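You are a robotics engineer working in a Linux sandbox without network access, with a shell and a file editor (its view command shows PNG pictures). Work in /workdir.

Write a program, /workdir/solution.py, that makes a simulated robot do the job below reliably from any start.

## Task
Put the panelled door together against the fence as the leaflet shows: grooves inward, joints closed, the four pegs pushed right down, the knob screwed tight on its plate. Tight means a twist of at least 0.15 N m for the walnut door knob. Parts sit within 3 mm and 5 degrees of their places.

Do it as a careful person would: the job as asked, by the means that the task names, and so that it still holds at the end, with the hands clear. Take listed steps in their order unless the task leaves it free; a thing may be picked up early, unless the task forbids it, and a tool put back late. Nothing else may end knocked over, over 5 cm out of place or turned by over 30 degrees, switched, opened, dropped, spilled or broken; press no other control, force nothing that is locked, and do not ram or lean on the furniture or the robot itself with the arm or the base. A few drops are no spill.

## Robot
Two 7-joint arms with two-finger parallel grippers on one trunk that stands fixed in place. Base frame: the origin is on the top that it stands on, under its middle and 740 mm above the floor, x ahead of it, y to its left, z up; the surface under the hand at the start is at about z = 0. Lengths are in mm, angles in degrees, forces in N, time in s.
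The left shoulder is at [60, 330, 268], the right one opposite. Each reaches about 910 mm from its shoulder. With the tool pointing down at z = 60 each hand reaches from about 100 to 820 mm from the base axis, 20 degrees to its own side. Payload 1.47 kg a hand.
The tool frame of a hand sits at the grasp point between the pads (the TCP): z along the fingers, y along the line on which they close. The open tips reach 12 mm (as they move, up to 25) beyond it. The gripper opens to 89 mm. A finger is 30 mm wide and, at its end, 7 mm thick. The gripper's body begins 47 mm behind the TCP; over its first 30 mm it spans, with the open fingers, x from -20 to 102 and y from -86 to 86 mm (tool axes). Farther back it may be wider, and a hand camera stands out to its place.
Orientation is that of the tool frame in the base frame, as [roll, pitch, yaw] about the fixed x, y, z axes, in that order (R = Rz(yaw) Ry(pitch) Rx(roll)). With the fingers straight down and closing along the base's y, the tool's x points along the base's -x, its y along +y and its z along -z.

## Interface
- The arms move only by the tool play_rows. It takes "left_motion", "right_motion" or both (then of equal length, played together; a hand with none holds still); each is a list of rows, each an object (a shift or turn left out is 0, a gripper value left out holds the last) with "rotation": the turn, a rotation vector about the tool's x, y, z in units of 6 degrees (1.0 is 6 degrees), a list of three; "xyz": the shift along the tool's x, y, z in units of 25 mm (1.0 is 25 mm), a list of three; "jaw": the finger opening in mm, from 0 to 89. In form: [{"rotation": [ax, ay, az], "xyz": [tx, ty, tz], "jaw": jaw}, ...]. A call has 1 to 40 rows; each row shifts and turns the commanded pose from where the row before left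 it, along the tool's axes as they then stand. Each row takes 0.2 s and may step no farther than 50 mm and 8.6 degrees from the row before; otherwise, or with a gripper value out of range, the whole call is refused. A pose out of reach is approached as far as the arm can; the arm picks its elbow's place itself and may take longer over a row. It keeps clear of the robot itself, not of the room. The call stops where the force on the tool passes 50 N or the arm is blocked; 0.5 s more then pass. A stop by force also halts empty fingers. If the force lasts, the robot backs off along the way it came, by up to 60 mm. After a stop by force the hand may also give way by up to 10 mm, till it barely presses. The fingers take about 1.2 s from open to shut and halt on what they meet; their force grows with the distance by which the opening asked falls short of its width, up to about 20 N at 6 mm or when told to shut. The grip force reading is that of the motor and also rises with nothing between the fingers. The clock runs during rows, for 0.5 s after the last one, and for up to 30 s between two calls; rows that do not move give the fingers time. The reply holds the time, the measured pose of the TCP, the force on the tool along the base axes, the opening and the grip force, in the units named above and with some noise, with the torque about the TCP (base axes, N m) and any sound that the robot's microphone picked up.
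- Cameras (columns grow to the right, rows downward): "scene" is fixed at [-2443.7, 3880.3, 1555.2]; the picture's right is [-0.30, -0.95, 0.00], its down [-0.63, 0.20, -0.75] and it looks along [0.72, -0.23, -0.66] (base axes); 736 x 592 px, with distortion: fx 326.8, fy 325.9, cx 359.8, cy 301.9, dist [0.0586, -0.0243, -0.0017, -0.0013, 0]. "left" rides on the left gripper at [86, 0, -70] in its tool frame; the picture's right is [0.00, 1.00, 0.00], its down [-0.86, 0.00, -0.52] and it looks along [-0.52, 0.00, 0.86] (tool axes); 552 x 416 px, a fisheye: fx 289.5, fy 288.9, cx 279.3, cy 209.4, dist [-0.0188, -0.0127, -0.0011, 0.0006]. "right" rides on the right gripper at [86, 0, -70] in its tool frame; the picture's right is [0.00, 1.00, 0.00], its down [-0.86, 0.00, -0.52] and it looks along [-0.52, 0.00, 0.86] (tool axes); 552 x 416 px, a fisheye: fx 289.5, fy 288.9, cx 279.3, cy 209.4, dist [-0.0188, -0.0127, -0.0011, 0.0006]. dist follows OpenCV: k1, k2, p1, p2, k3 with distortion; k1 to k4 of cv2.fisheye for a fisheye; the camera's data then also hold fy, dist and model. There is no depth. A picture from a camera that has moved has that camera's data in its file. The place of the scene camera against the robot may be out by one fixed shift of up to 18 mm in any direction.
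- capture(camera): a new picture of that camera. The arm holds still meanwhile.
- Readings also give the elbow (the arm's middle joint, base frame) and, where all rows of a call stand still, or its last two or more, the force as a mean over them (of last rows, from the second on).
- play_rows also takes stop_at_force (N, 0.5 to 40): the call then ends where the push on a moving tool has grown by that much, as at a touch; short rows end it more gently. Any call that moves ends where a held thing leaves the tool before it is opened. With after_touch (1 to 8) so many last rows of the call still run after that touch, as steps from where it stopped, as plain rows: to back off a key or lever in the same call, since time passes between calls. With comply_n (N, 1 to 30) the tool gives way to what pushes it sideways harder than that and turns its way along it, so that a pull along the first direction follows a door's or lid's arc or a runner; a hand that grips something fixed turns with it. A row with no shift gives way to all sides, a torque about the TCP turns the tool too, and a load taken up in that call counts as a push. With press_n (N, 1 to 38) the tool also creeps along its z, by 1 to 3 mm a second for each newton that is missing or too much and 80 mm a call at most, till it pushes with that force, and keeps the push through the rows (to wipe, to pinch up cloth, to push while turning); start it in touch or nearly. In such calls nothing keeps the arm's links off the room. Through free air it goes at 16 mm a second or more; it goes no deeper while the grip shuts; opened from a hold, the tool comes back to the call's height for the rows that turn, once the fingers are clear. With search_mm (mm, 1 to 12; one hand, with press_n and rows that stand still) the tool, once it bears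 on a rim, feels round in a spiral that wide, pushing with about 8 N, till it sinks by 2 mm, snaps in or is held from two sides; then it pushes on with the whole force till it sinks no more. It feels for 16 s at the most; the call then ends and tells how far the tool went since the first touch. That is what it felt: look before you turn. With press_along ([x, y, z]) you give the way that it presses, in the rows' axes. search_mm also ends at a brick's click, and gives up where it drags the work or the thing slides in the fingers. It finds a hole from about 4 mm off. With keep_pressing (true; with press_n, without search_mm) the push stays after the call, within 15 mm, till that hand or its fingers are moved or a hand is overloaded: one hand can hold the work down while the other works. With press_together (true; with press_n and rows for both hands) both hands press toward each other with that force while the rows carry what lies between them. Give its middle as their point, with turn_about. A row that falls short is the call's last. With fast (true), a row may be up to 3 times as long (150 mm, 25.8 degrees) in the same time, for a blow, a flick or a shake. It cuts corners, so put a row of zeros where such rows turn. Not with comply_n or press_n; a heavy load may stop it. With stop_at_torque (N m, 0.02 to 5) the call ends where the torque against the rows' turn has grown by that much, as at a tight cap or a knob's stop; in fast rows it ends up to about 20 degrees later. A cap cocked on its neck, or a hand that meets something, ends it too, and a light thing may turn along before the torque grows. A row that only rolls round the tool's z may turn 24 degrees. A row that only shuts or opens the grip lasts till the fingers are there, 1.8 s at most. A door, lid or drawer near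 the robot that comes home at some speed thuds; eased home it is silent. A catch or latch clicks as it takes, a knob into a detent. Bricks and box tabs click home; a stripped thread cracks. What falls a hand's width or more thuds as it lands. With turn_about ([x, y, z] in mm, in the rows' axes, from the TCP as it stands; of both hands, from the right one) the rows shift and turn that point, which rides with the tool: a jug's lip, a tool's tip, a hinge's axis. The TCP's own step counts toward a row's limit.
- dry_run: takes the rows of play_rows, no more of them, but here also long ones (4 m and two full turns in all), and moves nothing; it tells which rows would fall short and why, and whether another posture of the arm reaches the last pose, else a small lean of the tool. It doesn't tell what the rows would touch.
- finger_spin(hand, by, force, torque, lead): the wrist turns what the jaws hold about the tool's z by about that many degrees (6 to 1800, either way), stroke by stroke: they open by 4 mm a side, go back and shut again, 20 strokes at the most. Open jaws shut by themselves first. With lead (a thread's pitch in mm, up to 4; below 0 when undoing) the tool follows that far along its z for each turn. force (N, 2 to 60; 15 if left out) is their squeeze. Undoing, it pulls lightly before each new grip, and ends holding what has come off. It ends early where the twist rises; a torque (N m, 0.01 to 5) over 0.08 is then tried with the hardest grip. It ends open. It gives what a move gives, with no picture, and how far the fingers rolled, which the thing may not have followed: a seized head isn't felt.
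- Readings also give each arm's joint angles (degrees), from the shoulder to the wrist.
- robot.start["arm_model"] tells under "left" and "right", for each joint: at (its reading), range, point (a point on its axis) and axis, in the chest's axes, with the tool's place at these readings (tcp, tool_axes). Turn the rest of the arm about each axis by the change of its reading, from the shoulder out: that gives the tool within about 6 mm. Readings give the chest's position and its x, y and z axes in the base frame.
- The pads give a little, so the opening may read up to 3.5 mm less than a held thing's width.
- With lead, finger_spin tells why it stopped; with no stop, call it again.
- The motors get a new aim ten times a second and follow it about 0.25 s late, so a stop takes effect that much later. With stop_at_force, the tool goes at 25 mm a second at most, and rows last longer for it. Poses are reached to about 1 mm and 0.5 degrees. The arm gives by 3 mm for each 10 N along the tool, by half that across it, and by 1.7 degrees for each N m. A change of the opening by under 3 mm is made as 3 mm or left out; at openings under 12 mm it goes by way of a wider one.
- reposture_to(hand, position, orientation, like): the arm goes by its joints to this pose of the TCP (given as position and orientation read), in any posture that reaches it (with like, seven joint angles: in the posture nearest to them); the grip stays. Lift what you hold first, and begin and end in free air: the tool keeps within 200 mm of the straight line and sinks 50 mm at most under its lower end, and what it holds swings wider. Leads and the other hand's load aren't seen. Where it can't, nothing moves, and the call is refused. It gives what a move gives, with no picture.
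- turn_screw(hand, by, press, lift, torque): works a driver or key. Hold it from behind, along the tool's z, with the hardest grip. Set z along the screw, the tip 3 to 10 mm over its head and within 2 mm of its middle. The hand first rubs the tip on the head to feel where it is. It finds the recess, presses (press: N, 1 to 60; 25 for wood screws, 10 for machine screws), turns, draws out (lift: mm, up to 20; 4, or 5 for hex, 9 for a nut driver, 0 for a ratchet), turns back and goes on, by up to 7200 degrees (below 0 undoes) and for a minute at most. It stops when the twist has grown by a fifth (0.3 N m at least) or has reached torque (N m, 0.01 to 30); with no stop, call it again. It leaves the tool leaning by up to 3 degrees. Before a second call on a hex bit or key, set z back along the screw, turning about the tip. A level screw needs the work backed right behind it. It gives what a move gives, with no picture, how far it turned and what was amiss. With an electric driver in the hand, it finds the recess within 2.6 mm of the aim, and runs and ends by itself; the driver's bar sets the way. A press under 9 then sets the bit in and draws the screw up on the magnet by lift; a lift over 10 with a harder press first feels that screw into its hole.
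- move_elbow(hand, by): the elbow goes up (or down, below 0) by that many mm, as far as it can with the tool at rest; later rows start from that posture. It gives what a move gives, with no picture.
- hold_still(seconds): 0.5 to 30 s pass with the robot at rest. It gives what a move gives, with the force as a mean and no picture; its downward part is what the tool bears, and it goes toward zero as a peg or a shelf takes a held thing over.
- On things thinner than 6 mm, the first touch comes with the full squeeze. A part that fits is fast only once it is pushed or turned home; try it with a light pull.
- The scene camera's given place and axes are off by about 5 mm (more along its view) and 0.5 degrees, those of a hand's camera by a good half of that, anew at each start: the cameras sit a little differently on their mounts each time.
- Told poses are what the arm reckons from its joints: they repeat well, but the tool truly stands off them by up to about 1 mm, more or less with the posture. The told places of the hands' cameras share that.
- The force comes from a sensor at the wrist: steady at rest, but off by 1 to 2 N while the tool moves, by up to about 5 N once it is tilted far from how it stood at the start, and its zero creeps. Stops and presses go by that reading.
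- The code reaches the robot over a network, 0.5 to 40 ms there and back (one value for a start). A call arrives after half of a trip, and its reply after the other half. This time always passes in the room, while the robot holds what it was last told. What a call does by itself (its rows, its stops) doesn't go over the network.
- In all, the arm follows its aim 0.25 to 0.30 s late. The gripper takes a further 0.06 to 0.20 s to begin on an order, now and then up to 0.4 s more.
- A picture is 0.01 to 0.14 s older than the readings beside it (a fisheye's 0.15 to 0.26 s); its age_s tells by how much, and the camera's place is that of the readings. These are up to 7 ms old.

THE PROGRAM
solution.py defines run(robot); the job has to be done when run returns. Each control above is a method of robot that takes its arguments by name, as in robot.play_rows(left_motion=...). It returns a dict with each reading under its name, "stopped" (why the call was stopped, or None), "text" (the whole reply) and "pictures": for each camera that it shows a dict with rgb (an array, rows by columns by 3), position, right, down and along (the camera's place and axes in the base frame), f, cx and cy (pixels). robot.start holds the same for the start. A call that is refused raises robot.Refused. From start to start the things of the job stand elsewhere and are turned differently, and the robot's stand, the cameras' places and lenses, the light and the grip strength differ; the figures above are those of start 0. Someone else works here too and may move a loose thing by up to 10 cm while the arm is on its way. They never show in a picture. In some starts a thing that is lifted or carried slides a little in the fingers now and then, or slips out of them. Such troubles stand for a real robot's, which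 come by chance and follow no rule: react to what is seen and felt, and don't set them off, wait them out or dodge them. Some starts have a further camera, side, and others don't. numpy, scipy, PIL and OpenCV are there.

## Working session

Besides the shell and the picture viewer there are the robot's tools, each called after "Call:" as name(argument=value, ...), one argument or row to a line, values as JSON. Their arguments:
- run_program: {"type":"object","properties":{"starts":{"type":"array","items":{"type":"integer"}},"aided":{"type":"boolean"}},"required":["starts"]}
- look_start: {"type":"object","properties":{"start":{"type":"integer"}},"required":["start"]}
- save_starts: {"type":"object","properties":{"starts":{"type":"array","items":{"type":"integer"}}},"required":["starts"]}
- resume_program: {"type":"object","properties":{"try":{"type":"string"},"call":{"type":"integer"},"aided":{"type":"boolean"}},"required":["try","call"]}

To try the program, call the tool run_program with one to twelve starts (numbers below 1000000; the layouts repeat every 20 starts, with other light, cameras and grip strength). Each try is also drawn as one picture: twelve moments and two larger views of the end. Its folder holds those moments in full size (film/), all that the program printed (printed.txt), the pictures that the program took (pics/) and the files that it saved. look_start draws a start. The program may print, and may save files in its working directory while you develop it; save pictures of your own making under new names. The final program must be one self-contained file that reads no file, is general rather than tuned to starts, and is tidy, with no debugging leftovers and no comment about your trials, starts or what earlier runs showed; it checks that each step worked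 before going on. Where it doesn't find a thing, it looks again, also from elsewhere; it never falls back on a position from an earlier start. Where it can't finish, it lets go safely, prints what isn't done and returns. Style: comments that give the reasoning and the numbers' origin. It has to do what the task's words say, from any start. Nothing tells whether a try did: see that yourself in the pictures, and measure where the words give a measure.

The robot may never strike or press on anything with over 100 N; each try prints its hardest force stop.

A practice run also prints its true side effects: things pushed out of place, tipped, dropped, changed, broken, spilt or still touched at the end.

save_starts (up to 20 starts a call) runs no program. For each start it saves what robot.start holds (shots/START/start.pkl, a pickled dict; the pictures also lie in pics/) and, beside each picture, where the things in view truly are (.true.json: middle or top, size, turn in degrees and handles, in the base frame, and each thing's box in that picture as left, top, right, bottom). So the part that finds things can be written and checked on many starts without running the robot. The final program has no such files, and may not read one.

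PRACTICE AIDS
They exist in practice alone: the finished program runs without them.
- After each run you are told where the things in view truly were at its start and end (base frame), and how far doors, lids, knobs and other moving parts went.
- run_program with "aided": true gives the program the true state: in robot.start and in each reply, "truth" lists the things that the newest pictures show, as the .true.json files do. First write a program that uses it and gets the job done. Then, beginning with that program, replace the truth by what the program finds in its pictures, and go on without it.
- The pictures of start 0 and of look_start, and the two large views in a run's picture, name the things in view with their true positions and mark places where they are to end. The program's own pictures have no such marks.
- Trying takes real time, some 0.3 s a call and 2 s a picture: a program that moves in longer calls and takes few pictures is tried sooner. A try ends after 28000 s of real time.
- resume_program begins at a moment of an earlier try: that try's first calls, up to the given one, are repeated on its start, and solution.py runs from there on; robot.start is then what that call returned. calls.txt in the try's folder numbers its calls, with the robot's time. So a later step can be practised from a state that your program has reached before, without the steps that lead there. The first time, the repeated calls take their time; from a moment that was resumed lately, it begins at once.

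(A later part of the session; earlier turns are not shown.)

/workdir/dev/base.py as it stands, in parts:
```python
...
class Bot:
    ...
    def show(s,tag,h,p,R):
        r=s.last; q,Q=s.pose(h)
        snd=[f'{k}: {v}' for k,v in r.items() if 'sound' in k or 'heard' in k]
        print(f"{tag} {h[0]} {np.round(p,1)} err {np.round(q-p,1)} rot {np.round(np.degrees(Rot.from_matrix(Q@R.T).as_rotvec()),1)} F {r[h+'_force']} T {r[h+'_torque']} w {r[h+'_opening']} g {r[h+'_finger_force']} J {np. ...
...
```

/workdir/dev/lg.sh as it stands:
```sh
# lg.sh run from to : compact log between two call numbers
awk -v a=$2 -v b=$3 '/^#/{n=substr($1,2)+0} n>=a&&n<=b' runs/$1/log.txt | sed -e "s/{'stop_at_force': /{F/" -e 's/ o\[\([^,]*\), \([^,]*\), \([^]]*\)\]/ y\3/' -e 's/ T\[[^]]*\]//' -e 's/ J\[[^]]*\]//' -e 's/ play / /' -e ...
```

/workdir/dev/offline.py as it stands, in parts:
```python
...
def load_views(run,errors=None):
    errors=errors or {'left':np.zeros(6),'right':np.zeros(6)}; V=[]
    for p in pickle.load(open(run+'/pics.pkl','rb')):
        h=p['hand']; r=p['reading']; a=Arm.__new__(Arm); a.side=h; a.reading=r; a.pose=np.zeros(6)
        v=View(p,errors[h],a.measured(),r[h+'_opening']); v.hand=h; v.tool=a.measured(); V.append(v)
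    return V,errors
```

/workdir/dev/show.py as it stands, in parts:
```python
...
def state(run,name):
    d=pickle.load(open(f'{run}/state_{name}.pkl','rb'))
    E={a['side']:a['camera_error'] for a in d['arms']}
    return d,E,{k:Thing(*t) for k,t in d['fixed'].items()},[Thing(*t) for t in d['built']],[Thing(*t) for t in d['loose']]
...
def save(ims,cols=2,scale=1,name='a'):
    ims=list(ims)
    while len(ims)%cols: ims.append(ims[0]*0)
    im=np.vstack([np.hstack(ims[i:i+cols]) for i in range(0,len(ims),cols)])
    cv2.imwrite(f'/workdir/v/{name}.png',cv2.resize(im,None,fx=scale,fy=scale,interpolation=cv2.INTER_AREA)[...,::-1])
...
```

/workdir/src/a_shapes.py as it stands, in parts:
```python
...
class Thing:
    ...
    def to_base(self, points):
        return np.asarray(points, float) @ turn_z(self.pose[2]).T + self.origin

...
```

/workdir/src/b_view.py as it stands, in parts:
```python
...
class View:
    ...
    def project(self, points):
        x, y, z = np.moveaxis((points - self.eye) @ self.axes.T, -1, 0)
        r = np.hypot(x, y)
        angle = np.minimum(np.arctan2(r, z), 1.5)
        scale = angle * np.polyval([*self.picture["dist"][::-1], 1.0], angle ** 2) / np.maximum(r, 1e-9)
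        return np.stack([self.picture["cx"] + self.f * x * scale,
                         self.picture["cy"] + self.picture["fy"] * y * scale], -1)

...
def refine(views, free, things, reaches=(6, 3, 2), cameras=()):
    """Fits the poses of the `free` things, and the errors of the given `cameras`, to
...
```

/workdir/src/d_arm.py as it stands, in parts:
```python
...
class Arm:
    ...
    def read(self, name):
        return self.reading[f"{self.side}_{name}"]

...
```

Call:
run_program(
  starts=[21,23,26,33,35,37],
  aided=true,
)

```text
start 21: the program ran to its end; ended at 112 s after 60 calls; force stops 0; side effects: none; picture: runs/015_start21/film.png
truly, at the start (base frame, mm): hinge stile middle [318.0, 101.0, 9.0], turned 2.0 degrees; knob stile middle [363.0, -27.0, 14.0], turned 144.0 degrees; end rail middle [175.0, 242.0, 9.0], turned -89.0 degrees; narrow rail middle [406.0, -203.0, 9.0], turned -145.0 degrees; end rail middle [609.0, 397.0, 9.0], turned -61.0 degrees; narrow rail middle [380.0, -342.0, 9.0], turned 84.0 degrees; maple panel middle [118.0, -185.0, 9.0], turned -120.0 degrees; maple panel middle [206.0, -345.0, 9.0], turned 19.0 degrees; maple panel middle [333.0, -566.0, 9.0], turned -105.0 degrees; walnut peg middle [458.0, 287.0, 23.0], turned -90.0 degrees; walnut peg middle [502.0, 287.0, 23.0], turned -90.0 degrees; walnut peg middle [458.0, 243.0, 23.0], turned -90.0 degrees; walnut peg middle [502.0, 243.0, 23.0], turned -90.0 degrees; brass knob plate middle [425.0, -510.0, 12.0], turned -90.0 degrees; walnut door knob middle [329.0, -462.0, 14.0], turned -48.0 degrees; door leaflet middle [644.0, -106.0, 133.0], turned -89.0 degrees
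truly, at the end (base frame, mm): hinge stile middle [318.0, 101.0, 9.0], turned 2.0 degrees; knob stile middle [363.0, -27.0, 14.0], turned 144.0 degrees; end rail middle [175.0, 242.0, 9.0], turned -89.0 degrees; narrow rail middle [406.0, -203.0, 9.0], turned -145.0 degrees; end rail middle [609.0, 397.0, 9.0], turned -61.0 degrees; narrow rail middle [380.0, -342.0, 9.0], turned 84.0 degrees; maple panel middle [118.0, -185.0, 9.0], turned -120.0 degrees; maple panel middle [206.0, -345.0, 9.0], turned 19.0 degrees; maple panel middle [333.0, -566.0, 9.0], turned -105.0 degrees; walnut peg middle [458.0, 287.0, 23.0], turned -90.0 degrees; walnut peg middle [502.0, 287.0, 23.0], turned -90.0 degrees; walnut peg middle [458.0, 243.0, 23.0], turned -90.0 degrees; walnut peg middle [502.0, 243.0, 23.0], turned -90.0 degrees; brass knob plate middle [425.0, -510.0, 12.0], turned -90.0 degrees; walnut door knob middle [329.0, -462.0, 14.0], turned -48.0 degrees; door leaflet middle [644.0, -106.0, 133.0], turned -89.0 degrees
Stopped: cannot find: peg. Not done: hinge stile, end rail, panel, narrow rail, panel, narrow rail, panel, end rail, knob stile, peg, peg, peg, peg, plate, knob.
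  at call 60 step 0
real 161

start 23: the program ran to its end; ended at 278 s after 137 calls; force stops 0; side effects: none; picture: runs/015_start23/film.png
truly, at the start (base frame, mm): hinge stile middle [273.0, 269.0, 9.0], turned 177.0 degrees; knob stile middle [413.0, 72.0, 14.0], turned -1.0 degrees; end rail middle [409.0, -9.0, 9.0], turned -175.0 degrees; narrow rail middle [363.0, -134.0, 9.0], turned -101.0 degrees; end rail middle [263.0, -190.0, 9.0], turned 55.0 degrees; narrow rail middle [340.0, -344.0, 9.0], turned 132.0 degrees; maple panel middle [260.0, -445.0, 9.0], turned -4.0 degrees; maple panel middle [293.0, -556.0, 9.0], turned -126.0 degrees; maple panel middle [368.0, -735.0, 9.0], turned 108.0 degrees; walnut peg middle [458.0, 187.0, 23.0], turned -90.0 degrees; walnut peg middle [502.0, 187.0, 23.0], turned -90.0 degrees; walnut peg middle [458.0, 143.0, 23.0], turned -90.0 degrees; walnut peg middle [502.0, 143.0, 23.0], turned -90.0 degrees; brass knob plate middle [425.0, -610.0, 12.0], turned -90.0 degrees; walnut door knob middle [424.0, -478.0, 14.0], turned -161.0 degrees; door leaflet middle [619.0, -336.0, 133.0], turned -91.0 degrees
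truly, at the end (base frame, mm): hinge stile middle [434.0, -209.0, 9.0], turned 90.0 degrees; knob stile middle [413.0, 72.0, 14.0], turned -1.0 degrees; end rail middle [409.0, -9.0, 9.0], turned -175.0 degrees; narrow rail middle [220.0, -28.0, 9.0], turned -134.0 degrees; end rail middle [263.0, -190.0, 9.0], turned 55.0 degrees; narrow rail middle [340.0, -344.0, 9.0], turned 132.0 degrees; maple panel middle [260.0, -445.0, 9.0], turned -4.0 degrees; maple panel middle [293.0, -556.0, 9.0], turned -126.0 degrees; maple panel middle [368.0, -735.0, 9.0], turned 108.0 degrees; walnut peg middle [458.0, 187.0, 23.0], turned -90.0 degrees; walnut peg middle [502.0, 187.0, 23.0], turned -90.0 degrees; walnut peg middle [458.0, 143.0, 23.0], turned -90.0 degrees; walnut peg middle [502.0, 143.0, 23.0], turned -90.0 degrees; brass knob plate middle [425.0, -610.0, 12.0], turned -90.0 degrees; walnut door knob middle [424.0, -478.0, 14.0], turned -161.0 degrees; door leaflet middle [619.0, -336.0, 133.0], turned -91.0 degrees
Looking again: no hand can slide the hinge stile.
  at call 80 step 0
Stopped: cannot find: peg. Not done: hinge stile, end rail, panel, narrow rail, panel, narrow rail, panel, end rail, knob stile, peg, peg, peg, peg, plate, knob.
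  at call 137 step 0
real 342

start 26: the program ran to its end; ended at 116 s after 60 calls; force stops 0; side effects: none; picture: runs/015_start26/film.png
truly, at the start (base frame, mm): hinge stile middle [213.0, -86.0, 9.0], turned -5.0 degrees; knob stile middle [385.0, 124.0, 14.0], turned -1.0 degrees; end rail middle [278.0, 201.0, 9.0], turned 6.0 degrees; narrow rail middle [317.0, -177.0, 9.0], turned -20.0 degrees; end rail middle [392.0, 358.0, 9.0], turned 51.0 degrees; narrow rail middle [426.0, -299.0, 9.0], turned 78.0 degrees; maple panel middle [187.0, -293.0, 9.0], turned 0.0 degrees; maple panel middle [405.0, -469.0, 9.0], turned 2.0 degrees; maple panel middle [331.0, -673.0, 9.0], turned -74.0 degrees; walnut peg middle [458.0, 237.0, 23.0], turned -90.0 degrees; walnut peg middle [502.0, 237.0, 23.0], turned -90.0 degrees; walnut peg middle [458.0, 193.0, 23.0], turned -90.0 degrees; walnut peg middle [502.0, 193.0, 23.0], turned -90.0 degrees; brass knob plate middle [425.0, -560.0, 12.0], turned -90.0 degrees; walnut door knob middle [265.0, -361.0, 14.0], turned 167.0 degrees; door leaflet middle [628.0, -138.0, 133.0], turned -93.0 degrees
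truly, at the end (base frame, mm): hinge stile middle [213.0, -86.0, 9.0], turned -5.0 degrees; knob stile middle [385.0, 124.0, 14.0], turned -1.0 degrees; end rail middle [278.0, 201.0, 9.0], turned 6.0 degrees; narrow rail middle [317.0, -177.0, 9.0], turned -20.0 degrees; end rail middle [392.0, 358.0, 9.0], turned 51.0 degrees; narrow rail middle [426.0, -299.0, 9.0], turned 78.0 degrees; maple panel middle [187.0, -293.0, 9.0], turned 0.0 degrees; maple panel middle [405.0, -469.0, 9.0], turned 2.0 degrees; maple panel middle [331.0, -673.0, 9.0], turned -74.0 degrees; walnut peg middle [458.0, 237.0, 23.0], turned -90.0 degrees; walnut peg middle [502.0, 237.0, 23.0], turned -90.0 degrees; walnut peg middle [458.0, 193.0, 23.0], turned -90.0 degrees; walnut peg middle [502.0, 193.0, 23.0], turned -90.0 degrees; brass knob plate middle [425.0, -560.0, 12.0], turned -90.0 degrees; walnut door knob middle [265.0, -361.0, 14.0], turned 167.0 degrees; door leaflet middle [628.0, -138.0, 133.0], turned -93.0 degrees
Stopped: cannot find: peg. Not done: hinge stile, end rail, panel, narrow rail, panel, narrow rail, panel, end rail, knob stile, peg, peg, peg, peg, plate, knob.
  at call 60 step 0
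real 163

start 33: the program ran to its end; ended at 510 s after 280 calls; force stops 0; side effects: none; picture: runs/015_start33/film.png
truly, at the start (base frame, mm): hinge stile middle [295.0, -41.0, 9.0], turned -18.0 degrees; knob stile middle [592.0, 392.0, 14.0], turned 168.0 degrees; end rail middle [278.0, 111.0, 9.0], turned 162.0 degrees; narrow rail middle [582.0, -397.0, 9.0], turned 98.0 degrees; end rail middle [323.0, 365.0, 9.0], turned -25.0 degrees; narrow rail middle [402.0, -240.0, 9.0], turned 102.0 degrees; maple panel middle [278.0, -183.0, 9.0], turned -68.0 degrees; maple panel middle [192.0, -362.0, 9.0], turned 65.0 degrees; maple panel middle [197.0, -512.0, 9.0], turned -140.0 degrees; walnut peg middle [458.0, 287.0, 23.0], turned -90.0 degrees; walnut peg middle [502.0, 287.0, 23.0], turned -90.0 degrees; walnut peg middle [458.0, 243.0, 23.0], turned -90.0 degrees; walnut peg middle [502.0, 243.0, 23.0], turned -90.0 degrees; brass knob plate middle [425.0, -510.0, 12.0], turned -90.0 degrees; walnut door knob middle [456.0, -454.0, 14.0], turned -170.0 degrees; door leaflet middle [635.0, -69.0, 133.0], turned -91.0 degrees
truly, at the end (base frame, mm): hinge stile middle [457.0, -107.0, 9.0], turned 97.0 degrees; knob stile middle [592.0, 392.0, 14.0], turned 168.0 degrees; end rail middle [278.0, 111.0, 9.0], turned 162.0 degrees; narrow rail middle [582.0, -397.0, 9.0], turned 98.0 degrees; end rail middle [323.0, 365.0, 9.0], turned -25.0 degrees; narrow rail middle [400.0, -320.0, 9.0], turned 0.0 degrees; maple panel middle [278.0, -183.0, 9.0], turned -68.0 degrees; maple panel middle [192.0, -362.0, 9.0], turned 65.0 degrees; maple panel middle [197.0, -512.0, 9.0], turned -140.0 degrees; walnut peg middle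 [458.0, 287.0, 23.0], turned -90.0 degrees; walnut peg middle [502.0, 287.0, 23.0], turned -90.0 degrees; walnut peg middle [458.0, 243.0, 23.0], turned -90.0 degrees; walnut peg middle [502.0, 243.0, 23.0], turned -90.0 degrees; brass knob plate middle [425.0, -510.0, 12.0], turned -90.0 degrees; walnut door knob middle [456.0, -454.0, 14.0], turned -170.0 degrees; door leaflet middle [635.0, -69.0, 133.0], turned -91.0 degrees
Looking again: the fingers came down on something.
  at call 89 step 0
Looking again: the hinge stile is not where it was.
  at call 158 step 0
Looking again: the fingers came down on something.
  at call 221 step 0
Stopped: cannot find: peg. Not done: hinge stile, end rail, panel, narrow rail, panel, narrow rail, panel, end rail, knob stile, peg, peg, peg, peg, plate, knob.
  at call 280 step 0
real 634

start 35: the program ran to its end; ended at 1482 s after 844 calls; force stops 0; side effects: none; picture: runs/015_start35/film.png
truly, at the start (base frame, mm): hinge stile middle [198.0, -29.0, 9.0], turned -2.0 degrees; knob stile middle [242.0, 164.0, 14.0], turned -11.0 degrees; end rail middle [310.0, 289.0, 9.0], turned -33.0 degrees; narrow rail middle [357.0, -170.0, 9.0], turned 146.0 degrees; end rail middle [580.0, 219.0, 9.0], turned -159.0 degrees; narrow rail middle [389.0, -339.0, 9.0], turned -89.0 degrees; maple panel middle [158.0, -155.0, 9.0], turned 76.0 degrees; maple panel middle [200.0, -312.0, 9.0], turned 115.0 degrees; maple panel middle [249.0, -424.0, 9.0], turned -3.0 degrees; walnut peg middle [408.0, 337.0, 23.0], turned -90.0 degrees; walnut peg middle [452.0, 337.0, 23.0], turned -90.0 degrees; walnut peg middle [408.0, 293.0, 23.0], turned -90.0 degrees; walnut peg middle [452.0, 293.0, 23.0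], turned -90.0 degrees; brass knob plate middle [375.0, -460.0, 12.0], turned -90.0 degrees; walnut door knob middle [297.0, -331.0, 14.0], turned 38.0 degrees; door leaflet middle [595.0, -58.0, 133.0], turned -90.0 degrees
truly, at the end (base frame, mm): hinge stile middle [422.0, -60.0, 9.0], turned 90.0 degrees; knob stile middle [278.0, -60.0, 14.0], turned -90.0 degrees; end rail middle [350.0, 53.0, 9.0], turned 180.0 degrees; narrow rail middle [350.0, -25.0, 9.0], turned -180.0 degrees; end rail middle [350.0, -173.0, 9.0], turned 0.0 degrees; narrow rail middle [350.0, -96.0, 9.0], turned 0.0 degrees; maple panel middle [350.0, 12.0, 9.0], turned -180.0 degrees; maple panel middle [350.0, -132.0, 9.0], turned -180.0 degrees; maple panel middle [351.0, -60.0, 9.0], turned 0.0 degrees; walnut peg middle [408.0, 337.0, 23.0], turned -90.0 degrees; walnut peg middle [452.0, 337.0, 23.0], turned -90.0 degrees; walnut peg middle [408.0, 293.0, 23.0], turned -90.0 degrees; walnut peg middle [452.0, 293.0, 23.0], turned -90.0 degrees; brass knob plate middle [375.0, -460.0, 12.0], turned -90.0 degrees; walnut door knob middle [297.0, -331.0, 14.0], turned 38.0 degrees; door leaflet middle [595.0, -58.0, 133.0], turned -90.0 degrees
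Looking again: the fingers came down on something at the hinge stile.
  at call 49 step 0
Looking again: the fingers came down on something.
  at call 123 step 0
Looking again: the panel is not where it was.
  at call 284 step 4
Looking again: the panel is not where it was.
  at call 334 step 4
Looking again: the fingers came down on something at the end rail.
  at call 541 step 8
Looking again: the peg is not where it was.
  at call 588 step 9
Looking again: the peg is not where it was.
  at call 610 step 9
Looking again: the peg is not where it was.
  at call 658 step 9
Looking again: the peg is not where it was.
  at call 680 step 9
Looking again: the peg is not where it was.
  at call 702 step 9
Looking again: the peg is not where it was.
  at call 749 step 9
Looking again: the peg is not where it was.
  at call 796 step 9
Looking again: the peg is not where it was.
  at call 819 step 9
Looking again: the peg is not where it was.
  at call 843 step 9
Stopped: too much went wrong. Not done: peg, peg, peg, peg, plate, knob.
  at call 843 step 9
real 1748

start 37: the program ran to its end; ended at 932 s after 487 calls; force stops 0; side effects: none; picture: runs/015_start37/film.png
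truly, at the start (base frame, mm): hinge stile middle [234.0, -12.0, 9.0], turned 4.0 degrees; knob stile middle [406.0, 75.0, 14.0], turned 1.0 degrees; end rail middle [257.0, -214.0, 9.0], turned 35.0 degrees; narrow rail middle [218.0, -96.0, 9.0], turned 169.0 degrees; end rail middle [268.0, 268.0, 9.0], turned -28.0 degrees; narrow rail middle [372.0, -716.0, 9.0], turned 153.0 degrees; maple panel middle [253.0, -333.0, 9.0], turned 15.0 degrees; maple panel middle [212.0, -476.0, 9.0], turned -164.0 degrees; maple panel middle [97.0, -648.0, 9.0], turned 32.0 degrees; walnut peg middle [358.0, 187.0, 23.0], turned -90.0 degrees; walnut peg middle [402.0, 187.0, 23.0], turned -90.0 degrees; walnut peg middle [358.0, 143.0, 23.0], turned -90.0 degrees; walnut peg middle [402.0, 143.0, 23.0], turned -90.0 degrees; brass knob plate middle [325.0, -610.0, 12.0], turned -90.0 degrees; walnut door knob middle [322.0, -485.0, 14.0], turned 33.0 degrees; door leaflet middle [537.0, -241.0, 133.0], turned -90.0 degrees
truly, at the end (base frame, mm): hinge stile middle [372.0, -210.0, 9.0], turned 90.0 degrees; knob stile middle [206.0, -212.0, 14.0], turned -88.0 degrees; end rail middle [300.0, -97.0, 9.0], turned 180.0 degrees; narrow rail middle [300.0, -173.0, 9.0], turned 0.0 degrees; end rail middle [300.0, -323.0, 9.0], turned 0.0 degrees; narrow rail middle [300.0, -245.0, 9.0], turned 0.0 degrees; maple panel middle [300.0, -137.0, 9.0], turned 180.0 degrees; maple panel middle [301.0, -281.0, 9.0], turned -180.0 degrees; maple panel middle [301.0, -209.0, 9.0], turned 0.0 degrees; walnut peg middle [358.0, 187.0, 23.0], turned -90.0 degrees; walnut peg middle [402.0, 187.0, 23.0], turned -90.0 degrees; walnut peg middle [358.0, 143.0, 23.0], turned -90.0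 degrees; walnut peg middle [402.0, 143.0, 23.0], turned -90.0 degrees; brass knob plate middle [325.0, -610.0, 12.0], turned -90.0 degrees; walnut door knob middle [322.0, -485.0, 14.0], turned 33.0 degrees; door leaflet middle [537.0, -241.0, 133.0], turned -90.0 degrees
Looking again: the fingers came down on something.
  at call 416 step 8
Stopped: cannot find: peg. Not done: knob stile, peg, peg, peg, peg, plate, knob.
  at call 487 step 8
real 1078
```

```bash
cd /workdir; for a in "23 73 80" "33 80 89" "35 44 49" "35 116 123" "35 535 541" "37 409 416"; do set -- $a; echo "--- $a"; W=165 bash dev/lg.sh 015_start$1 $2 $3 x | grep -v "^> let_go\|^===\|^> survey"; done
```

```text
--- 23 73 80
#73 r t166.2 p[406.3,-127.9,58.4] y104.6 F[-0.3,-0.1,-0.7] w36.0 g23.8 {'head pan,tilt': [-11.9,61.7]}
#74 r t168.0 p[433.8,-207.1,58.2] y90.0 F[0.0,-0.2,-0.7] w36.0 g24.1 {'head pan,tilt': [-11.9,61.7]}
#75 r {F10.0} t170.0 p[434.2,-208.2,27.8] y89.9 F[-0.5,1.0,1.4] w35.6 g24.3 {'head pan,tilt': [-11.9,61.7]}
#76 r t171.2 p[433.3,-207.9,26.8] y89.9 F[-0.1,0.3,0.3] w47.2 g0.0 {'head pan,tilt': [-11.9,61.7]}
#77 r t172.6 p[433.5,-208.0,72.7] y89.9 F[-0.2,0.0,-0.5] w47.2 g0.0 {'head pan,tilt': [-11.9,61.7]}
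#78 cap right -> pic 23
< hinge stile[ 433.1 -210. 90.3]
> inspect 0 hinge stile[ 433.1 -210. 90.3]
#79 r t176.8 p[419.5,-210.1,95.2] y-0.1 F[-0.3,0.2,0.2] w60.4 g0.1 {'head pan,tilt': [-11.9,61.7]}
#80 cap right -> pic 24
< hinge stile[ 433.1 -209.5 90.3]
 off 0 [-38.5 -1.03 0.32]
> slide 0 hinge stile[ 433.1 -209.5 90.3] ..
RETRY no hand can slide the hinge stile build>step>fit>settle><genexpr>>advance>slide
--- 33 80 89
#80 cap right -> pic 24
< hinge stile[ 432.7 -109.3 89.8]
 off 0 [-38.68 0.65 -0.23]
> slide 0 hinge stile[ 432.7 -109.3 89.8] ..
> seize hinge stile[ 432.7 -109.3 89.8] G(right,-0.0,180) Hold(width=36,tips=3,offsets=(0,25,-25,50,-50))
#81 r t171.2 p[432.6,-109.3,74.5] y89.9 F[0.1,-0.2,-0.2] w45.6 g0.0 {'head pan,tilt': [-8.9,58.7]}
#82 r {F8.0} t173.9 p[433.0,-108.8,27.6] y89.8 F[0.2,-0.2,0.0] w45.6 g0.1 {'head pan,tilt': [-8.9,58.7]}
#83 r t175.3 p[432.8,-108.8,27.7] y89.9 F[-0.1,-0.2,0.7] w36.0 g27.9 {'head pan,tilt': [-8.9,58.7]}
#84 r {F10.0} t176.9 p[439.5,-109.7,27.7] y89.8 F[-0.4,0.8,2.4] w36.0 g27.9 {'head pan,tilt': [-8.9,58.7]}
#85 r {F20.0} t178.8 p[446.4,-109.3,27.4] y91.6 F[-9.8,-3.0,8.4] w36.0 g27.4 {'head pan,tilt': [-8.9,58.7]}
#86 r t180.2 p[446.5,-109.5,27.3] y91.7 F[0.2,0.4,-0.2] w43.6 g0.0 {'head pan,tilt': [-8.9,58.7]}
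#87 r t181.6 p[451.1,-110.0,73.3] y90.2 F[0.3,0.2,-0.2] w43.6 g0.0 {'head pan,tilt': [-8.9,58.7]}
> push [ 433.4 -109.93 0.04] 22.000000000000064 30 70
#88 r t185.2 p[414.4,-109.6,68.6] y-0.1 F[0.4,0.0,-0.2] w69.6 g0.1 {'head pan,tilt': [-8.9,58.7]}
#89 r {F8.0} t187.7 p[415.3,-109.5,36.0] y0.0 F[-0.5,-1.2,2.4] w69.6 g0.4 stopped in row 10 (right hand): the force on the tool changed by as much as was asked; the 
RETRY the fingers came down on something build>step>fit>settle><genexpr>>advance>shove>push
--- 35 44 49
#44 r t100.8 p[446.7,-274.5,74.5] y-44.8 F[0.1,0.0,-0.2] w37.2 g0.0 
#45 cap right -> pic 14
< narrow rail[ 471.7 -299.3 135.2]
> bring hinge stile[198.2 -28.5 357.7] ..
> take hinge stile[198.2 -28.5 357.7] G(right,0.0,180)
#46 r t102.8 p[260.1,-90.4,74.4] y-12.8 F[0.6,0.0,-0.1] w46.4 g0.1 
#47 r t104.5 p[198.3,-28.8,73.8] y-2.3 F[0.2,0.0,-0.3] w46.4 g0.0 
#48 cap right -> pic 15
< hinge stile[197.6 -28.5 357.6]
> seize hinge stile[197.6 -28.5 357.6] G(right,0.0,180)
#49 r {F8.0} t107.5 p[197.4,-28.5,33.6] y-2.3 F[0.2,-0.1,0.6] w46.4 g0.1 stopped in row 11 (right hand): the force on the tool changed by as much as was asked; the c
RETRY the fingers came down on something at the hinge stile build>step>fit>bring>fetch>take>seize
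--- 35 116 123
#116 r {F8.0} t216.9 p[386.3,-61.7,27.5] y89.7 F[0.1,0.2,0.2] w46.0 g0.0 
#117 r t218.1 p[385.9,-61.9,27.2] y89.8 F[-0.1,0.1,0.4] w36.1 g20.3 
#118 r {F10.0} t219.4 p[390.5,-59.3,27.3] y90.3 F[0.2,-0.1,0.0] w36.1 g20.8 
#119 r {F20.0} t221.6 p[397.9,-59.7,26.6] y91.9 F[-7.9,-1.9,4.2] w36.1 g21.3 
#120 r t222.9 p[397.9,-59.9,26.6] y92.1 F[0.2,-0.1,0.0] w43.7 g0.1 
#121 r t224.3 p[402.5,-59.8,73.6] y90.4 F[0.0,0.3,0.0] w43.7 g0.0 
> push [384.65 -59.4 0.1 ] 22.000000000000014 30 70
#122 r t227.9 p[366.0,-59.6,68.7] y0.1 F[0.4,-0.2,-0.2] w69.5 g0.1 
#123 r {F8.0} t230.3 p[366.0,-58.7,36.5] y0.1 F[-0.6,-1.1,2.6] w69.5 g0.6 stopped in row 10 (right hand): the force on the tool changed by as much as was asked; the 
RETRY the fingers came down on something build>step>fit>settle><genexpr>>advance>shove>push
--- 35 535 541
#535 cap right -> pic 117
< knob stile[240.9 -60.6 270.2]
> inspect 1 end rail[351.1 52.7 180.5]
#536 r t968.9 p[370.4,52.1,95.5] y0.2 F[0.0,0.0,0.0] w59.7 g0.0 
#537 cap right -> pic 118
< end rail[350.3 53. 180.1]
 off 1 [-0.15 0.62 -0.05]
> inspect 7 end rail[ 350.9 -172.8 0.3]
#538 r t971.7 p[370.6,-172.6,94.5] y0.2 F[0.1,-0.3,0.0] w59.7 g0.0 
#539 cap right -> pic 119
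< end rail[ 350.5 -172.4 0.1]
 off 7 [-0.33 1.15 0.02]
> slide 7 end rail[ 350.5 -172.4 0.1] .. Hold(width=24,tips=3,offsets=()) 79.0
> seize end rail[ 350.5 -172.4 0.1] G(right,-79.0,180) Hold(width=24,tips=3,offsets=())
#540 r t974.0 p[271.3,-172.9,74.6] y0.2 F[0.5,0.0,-0.1] w33.4 g0.1 
#541 r {F8.0} t976.5 p[271.6,-172.6,42.6] y0.2 F[-0.1,0.0,1.0] w33.4 g0.2 stopped in row 10 (right hand): the force on the tool changed by as much as was asked; the 
RETRY the fingers came down on something at the end rail build>step>fit>settle><genexpr>>advance>slide>seize
--- 37 409 416
#409 l {F8.0} t802.0 p[188.9,-207.6,27.8] y-90.2 F[0.3,-0.7,0.3] w45.6 g0.0 
#410 l t803.4 p[188.9,-207.6,27.9] y-90.2 F[0.2,-0.8,1.1] w35.9 g24.2 
#411 l {F10.0} t805.0 p[196.0,-209.2,27.8] y-90.2 F[0.4,-1.1,0.8] w35.9 g23.8 
#412 l {F20.0} t806.9 p[204.0,-210.2,27.9] y-89.6 F[-5.1,-0.1,4.6] w35.9 g24.1 
#413 l t808.9 p[204.3,-210.0,27.9] y-89.4 F[0.2,-0.8,0.2] w43.7 g0.1 
#414 l t810.2 p[207.7,-209.1,73.5] y-90.2 F[0.3,-0.6,0.4] w43.7 g0.0 
> push [ 189.78 -209.52 -0.06] 21.99999999999997 30 70
#415 l t811.9 p[177.1,-210.1,74.1] y-90.1 F[0.3,-0.7,0.3] w0.0 g19.8 
#416 l {F8.0} t814.6 p[176.7,-210.9,34.4] y-90.1 F[0.4,-0.9,1.2] w0.0 g19.8 stopped in row 10 (left hand): the force on the tool changed by as much as was asked; the
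RETRY the fingers came down on something build>step>fit>settle><genexpr>>advance>shove>push
```

```bash
cd /workdir; cat >> dev/show.py <<'E'
def rect(v,frame,z,xr,yr,s=.15,grid=5):
    g=np.stack(np.meshgrid(np.arange(*xr,s),np.arange(*yr,s),indexing='ij'),-1)[::-1,::-1]
    P=Thing('fence',frame).to_base(np.dstack([g,np.full(g.shape[:2],z)]))
    im=cv2.remap(v.picture['rgb'],v.project(P).astype(np.float32),None,cv2.INTER_CUBIC).copy()
    if grid:
      for x in range(int(np.ceil(xr[0]/grid))*grid,int(xr[1]),grid):
        for y in range(int(np.ceil(yr[0]/grid))*grid,int(yr[1]),grid):
            cv2.circle(im,(int(round((g[0,0,1]-y)/s)),int(round((g[0,0,0]-x)/s))),1,(255,0,0) if x%10 or y%10 else (255,255,0),-1)
    return im
def by_call(V,n): return [v for v in V if v.picture['n']==n][0]
def truth(v,word=''):
    return [(t['name'][:12],t['centre'],t['yaw'],t['tilt']) for t in v.picture['truth'] or [] if word in t['name']]
def run_views(run,name):
    d,E,fixed,built,loose=state(run,name); return load_views(run,E)[0],fixed,built,loose
E
cat > dev/t.py <<'E'
exec(open('/workdir/dev/show.py').read())
V,fixed,built,loose=run_views('runs/015_start35',9)
f=fixed['fence'].pose; print(f)
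for v in V:
    if 46<v.picture['n']<62: print(v.picture['n'],truth(v,'hinge'))
ims=[]
for n in (537,539):
    v=by_call(V,n); s=1 if n==537 else -1
    refine([v],[fixed['fence']],list(fixed.values())+built[:8],(4,3,2)); f=fixed['fence'].pose; print(f)
    ims.append(rect(v,f,14,(-45,10),sorted((s*115,s*160)),.1)); ims.append(rect(v,f,18,(-45,10),sorted((s*115,s*160)),.1))
save(ims,4,.8)
E
python3 dev/t.py
```

```text
[440.65 -59.3    0.1 ]
48 [('hinge stile', [198.0, -29.0, 9.0], -2.0, 0)]
55 [('hinge stile', [242.0, 22.0, 9.0], -2.0, 0)]
58 [('hinge stile', [242.0, 22.0, 9.0], -2.0, 0)]
61 [('hinge stile', [242.0, 22.0, 9.0], -2.0, 0)]
[440.64 -58.63   0.12]
[440.94 -59.97  -0.04]
```

View /workdir/v/a.png

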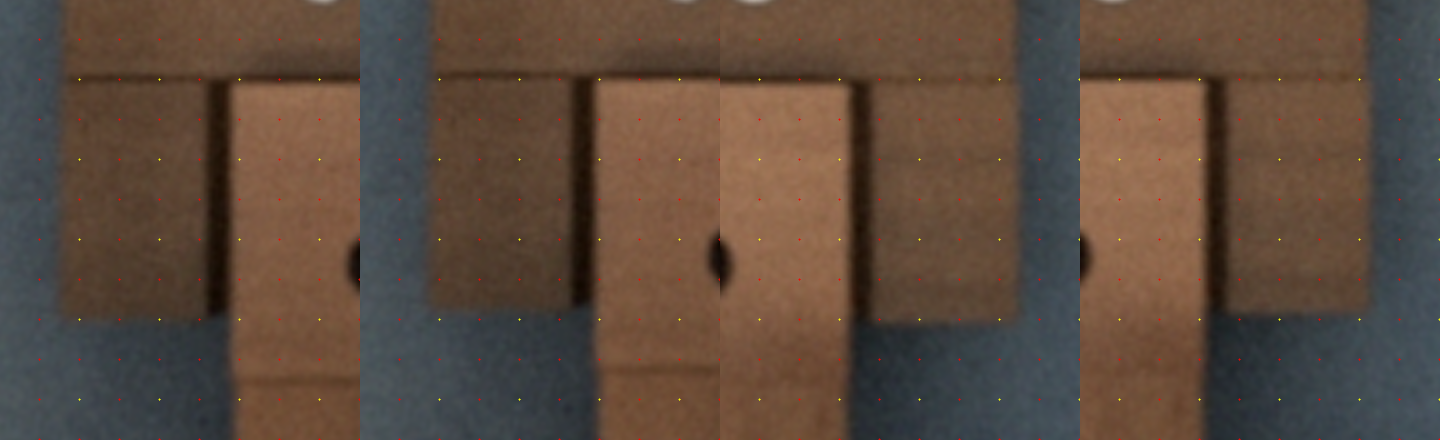

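```bash
cd /workdir; cat > dev/t.py <<'E'
exec(open('/workdir/dev/show.py').read())
ims=[]
for run,name,a,b in (('35',9,105,185),('33','r89',72,100)):
  V,fixed,built,loose=run_views('runs/015_start'+run,name); print(fixed['fence'].pose)
  last=None
  for v in V:
    if a<v.picture['n']<b and truth(v,'hinge') and truth(v,'hinge')!=last: last=truth(v,'hinge'); print(v.picture['n'],last)
  if run=='33': ims+=[by_call(V,80).picture['rgb']]
  else: ims+=[v.picture['rgb'] for v in V if 110<v.picture['n']<116][-1:]
save(ims,2,1.4)
E
python3 dev/t.py;  W=125 bash dev/lg.sh 015_start35 110 115 x;  W=125 bash dev/lg.sh 015_start35 146 175 x | grep -v "^> [a-o]"
```

```text
[440.65 -59.3    0.1 ]
106 [('hinge stile', [386.0, -62.0, 9.0], 90.0, 0)]
128 [('hinge stile', [398.0, -61.0, 9.0], 93.0, 0)]
178 [('hinge stile', [422.0, -60.0, 9.0], 90.0, 0)]
#110 l t204.3 p[389.1,418.4,429.7] y14.9 F[0.0,-0.2,0.1] w47.5 g0.1 
#111 move l {'by': 60} t205.3 p[389.1,418.1,429.5] y14.9 F[0.1,0.0,0.0] w47.5 g0.0 
#112 r t207.3 p[388.5,-242.1,319.7] y15.2 F[0.2,-0.2,0.1] w88.9 g0.0 
#113 r t210.5 p[370.7,-61.8,94.4] y-0.1 F[-0.1,0.0,0.1] w60.0 g0.0 
#114 cap right -> pic 32
< hinge stile[385.9 -61.9 89.7]
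 off 0 [-36.74 -2.5 -0.37]
> slide 0 hinge stile[385.9 -61.9 89.7] ..
> seize hinge stile[385.9 -61.9 89.7] G(right,-0.0,180) Hold(width=36,tips=3,offsets=(0,25,-25,50,-50))
#115 r t214.2 p[386.7,-62.7,74.2] y89.6 F[0.1,-0.1,-0.1] w46.0 g0.1 
#146 l t267.2 p[388.8,417.8,430.1] y14.7 F[0.2,0.3,0.0] w88.9 g0.1 
#147 r t269.8 p[349.8,-110.4,319.5] y-39.9 F[0.1,-0.2,0.0] w88.9 g0.0 
#148 cap right -> pic 40
#149 r t272.4 p[341.4,-439.9,320.5] y-30.0 F[0.2,-0.1,0.1] w88.9 g0.1 
#150 move r {'by': 60} t273.7 p[341.5,-439.6,320.1] y-30.0 F[0.0,0.1,0.0] w88.9 g0.2 
#151 cap right -> pic 41
#152 r t276.8 p[361.5,-439.7,320.5] y60.0 F[0.2,0.0,0.0] w88.9 g0.0 
#153 cap right -> pic 42
#154 r t278.7 p[350.8,-219.0,319.9] y10.0 F[0.4,-0.7,-0.2] w88.9 g0.0 
#155 r t280.9 p[340.9,0.5,320.9] y-39.8 F[0.2,-0.2,0.1] w88.9 g0.0 
#156 cap right -> pic 43
#157 r t282.8 p[270.5,-139.2,320.0] y-80.9 F[0.3,0.0,-0.2] w88.9 g0.0 
#158 move r {'by': 60} t284.3 p[270.8,-139.7,320.2] y-80.9 F[0.1,-0.2,0.0] w88.9 g0.0 
#159 cap right -> pic 44
#160 r t286.1 p[344.5,-314.1,388.2] y-39.7 F[0.1,-0.3,0.0] w88.9 g0.1 
#161 move r {'by': 60} t287.0 p[344.8,-313.6,388.2] y-39.8 F[0.1,0.1,0.0] w88.9 g0.2 
#162 r t288.6 p[388.4,-418.2,429.7] y-15.2 F[0.1,0.0,0.1] w88.9 g0.2 
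#163 move r {'by': 60} t289.8 p[388.5,-417.9,429.4] y-15.2 F[0.1,0.0,0.0] w88.9 g0.0 
#164 l t292.2 p[339.9,290.5,320.7] y-39.6 F[0.2,0.1,0.1] w88.9 g0.1 
#165 cap left -> pic 45
#166 l t295.1 p[370.4,340.9,320.1] y-121.2 F[0.2,0.3,-0.1] w88.9 g0.0 
#167 move l {'by': 60} t296.6 p[370.2,340.4,320.1] y-121.2 F[0.2,0.2,0.1] w88.9 g0.1 
#168 cap left -> pic 46
 missing [] built 0 knob stile[242.1 164.7 349.5] end rail[579.8 219.1 20.7] end rail[310.1 289.3 146.5] narrow rail[ 389.7 -
#169 l t304.5 p[389.4,418.4,430.3] y14.9 F[-0.1,0.1,0.1] w88.9 g0.1 
#170 r t306.5 p[388.2,-242.3,319.9] y15.0 F[0.4,-0.1,0.0] w88.9 g0.1 
#171 r t309.7 p[371.0,-60.2,94.9] y0.1 F[0.3,-0.4,0.0] w60.0 g0.1 
#172 cap right -> pic 47
< hinge stile[397.8 -60.8 92.8]
 off 0 [-24.88 -1.41 2.72]
> push [379.77 -60.82 0.1 ] 26.881312042118154 30 70
#173 r t311.3 p[361.9,-61.5,69.5] y0.1 F[0.3,-0.2,0.0] w69.9 g0.0 
#174 r {F8.0} t313.9 p[360.6,-61.3,22.1] y0.1 F[0.1,-0.2,0.0] w69.5 g0.0 
#175 r {F30.0} t319.0 p[389.4,-60.9,22.0] y0.0 F[-4.5,0.0,1.4] w69.9 g0.2 Traceback (most recent call last):
  File "/workdir/dev/t.py", line 4, in <module>
    V,fixed,built,loose=run_views('runs/015_start'+run,name); print(fixed['fence'].pose)
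                        ~~~~~~~~~^^^^^^^^^^^^^^^^^^^^^^^^^^^
  File "<string>", line 43, in run_views
  File "<string>", line 4, in state
FileNotFoundError: [Errno 2] No such file or directory: 'runs/015_start33/state_r89.pkl'
```

View /workdir/v/a.png

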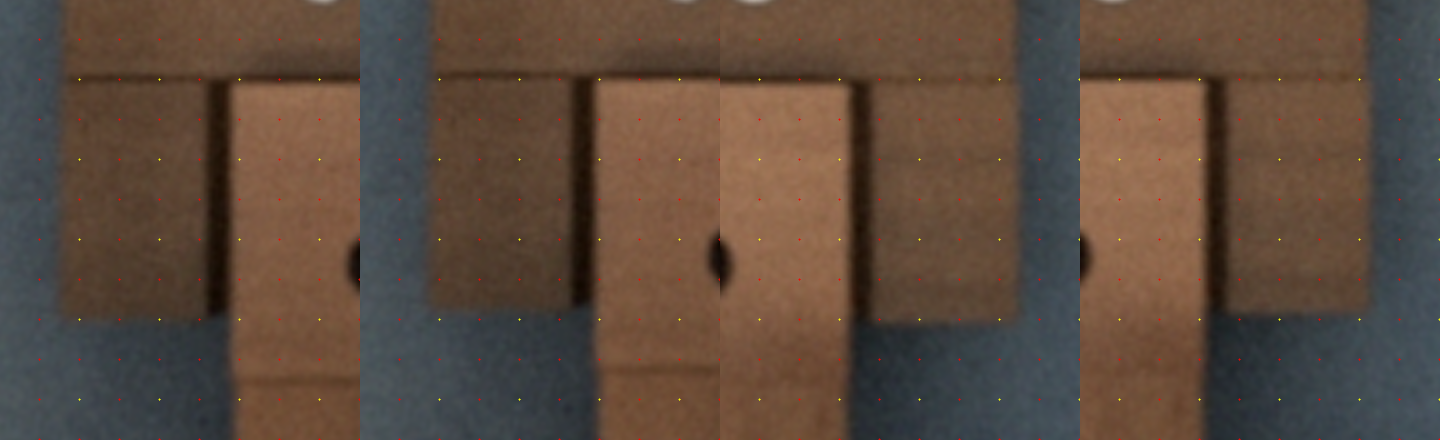

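```bash
cd /workdir; ls runs/015_start33 runs/015_start37| tr '\n' ' '; for a in "33 8[3-6]" "35 11[7-9]" "37 41[0-2]"; do set -- $a; grep "^#$2 " runs/015_start$1/log.txt | sed -e 's/ J\[.*//' | cut -c1-170; done; cat > dev/t.py <<'E'
exec(open('/workdir/dev/show.py').read())
import os
ims=[]
for run,a,b,w in (('33',72,280,'hinge'),('37',395,440,'knob stile')):
  name=[f[6:-4] for f in sorted(os.listdir('runs/015_start'+run)) if f.startswith('state')][-1]
  V,fixed,built,loose=run_views('runs/015_start'+run,name); print(fixed['fence'].pose)
  last=None
  for v in V:
    if a<v.picture['n']<b and truth(v,w) and truth(v,w)!=last: last=truth(v,w); print(v.picture['n'],last)
  ims+=[v.picture['rgb'] for v in V if v.picture['n']<(82 if run=='33' else 409)][-1:]
save(ims,2,1.4)
E
python3 dev/t.py
```

```text
runs/015_start33: calls.txt film film.png log.txt pics pics.pkl printed.txt solution.py state_r158.pkl state_r223.pkl state_r280.pkl state_r91.pkl  runs/015_start37: calls.txt film film.png log.txt pics pics.pkl printed.txt solution.py state_1.pkl state_2.pkl state_3.pkl state_4.pkl state_5.pkl state_6.pkl state_7.pkl state_8.pkl state_r418.pkl state_r487.pkl #83 play r  t175.3 p[432.8, -108.8, 27.7] o[180.0, 0.1, 89.9] F[-0.1, -0.2, 0.7] T[-0.19, 0.03, -0.06] w36.0 g27.9
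#84 play r {'stop_at_force': 10.0} t176.9 p[439.5, -109.7, 27.7] o[180.0, 0.2, 89.8] F[-0.4, 0.8, 2.4] T[0.01, -0.02, 0.05] w36.0 g27.9
#85 play r {'stop_at_force': 20.0} t178.8 p[446.4, -109.3, 27.4] o[-179.5, 0.2, 91.6] F[-9.8, -3.0, 8.4] T[-0.06, 0.19, 0.82] w36.0 g27.4
#86 play r  t180.2 p[446.5, -109.5, 27.3] o[-179.5, 0.2, 91.7] F[0.2, 0.4, -0.2] T[-0.06, 0.02, 0.0] w43.6 g0.0
#117 play r  t218.1 p[385.9, -61.9, 27.2] o[-180.0, 0.1, 89.8] F[-0.1, 0.1, 0.4] T[-0.19, -0.01, 0.0] w36.1 g20.3
#118 play r {'stop_at_force': 10.0} t219.4 p[390.5, -59.3, 27.3] o[180.0, 0.0, 90.3] F[0.2, -0.1, 0.0] T[0.04, 0.03, -0.01] w36.1 g20.8
#119 play r {'stop_at_force': 20.0} t221.6 p[397.9, -59.7, 26.6] o[-179.5, 0.2, 91.9] F[-7.9, -1.9, 4.2] T[0.01, 0.13, 0.77] w36.1 g21.3
#410 play l  t803.4 p[188.9, -207.6, 27.9] o[179.9, 0.0, -90.2] F[0.2, -0.8, 1.1] T[0.16, 0.02, 0.01] w35.9 g24.2
#411 play l {'stop_at_force': 10.0} t805.0 p[196.0, -209.2, 27.8] o[179.9, 0.0, -90.2] F[0.4, -1.1, 0.8] T[0.24, 0.05, 0.01] w35.9 g23.8
#412 play l {'stop_at_force': 20.0} t806.9 p[204.0, -210.2, 27.9] o[179.7, 0.0, -89.6] F[-5.1, -0.1, 4.6] T[0.33, 0.06, 0.51] w35.9 g24.1
[ 489.4  -109.89    0.04]
78 [('hinge stile', [434.0, -109.0, 9.0], 90.0, 0)]
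94 [('hinge stile', [447.0, -108.0, 9.0], 93.0, 0)]
158 [('hinge stile', [457.0, -107.0, 9.0], 97.0, 0)]
[ 389.78 -209.39   -0.06]
398 [('knob stile', [189.0, -209.0, 14.0], -90.0, 0)]
423 [('knob stile', [206.0, -212.0, 14.0], -88.0, 0)]
```

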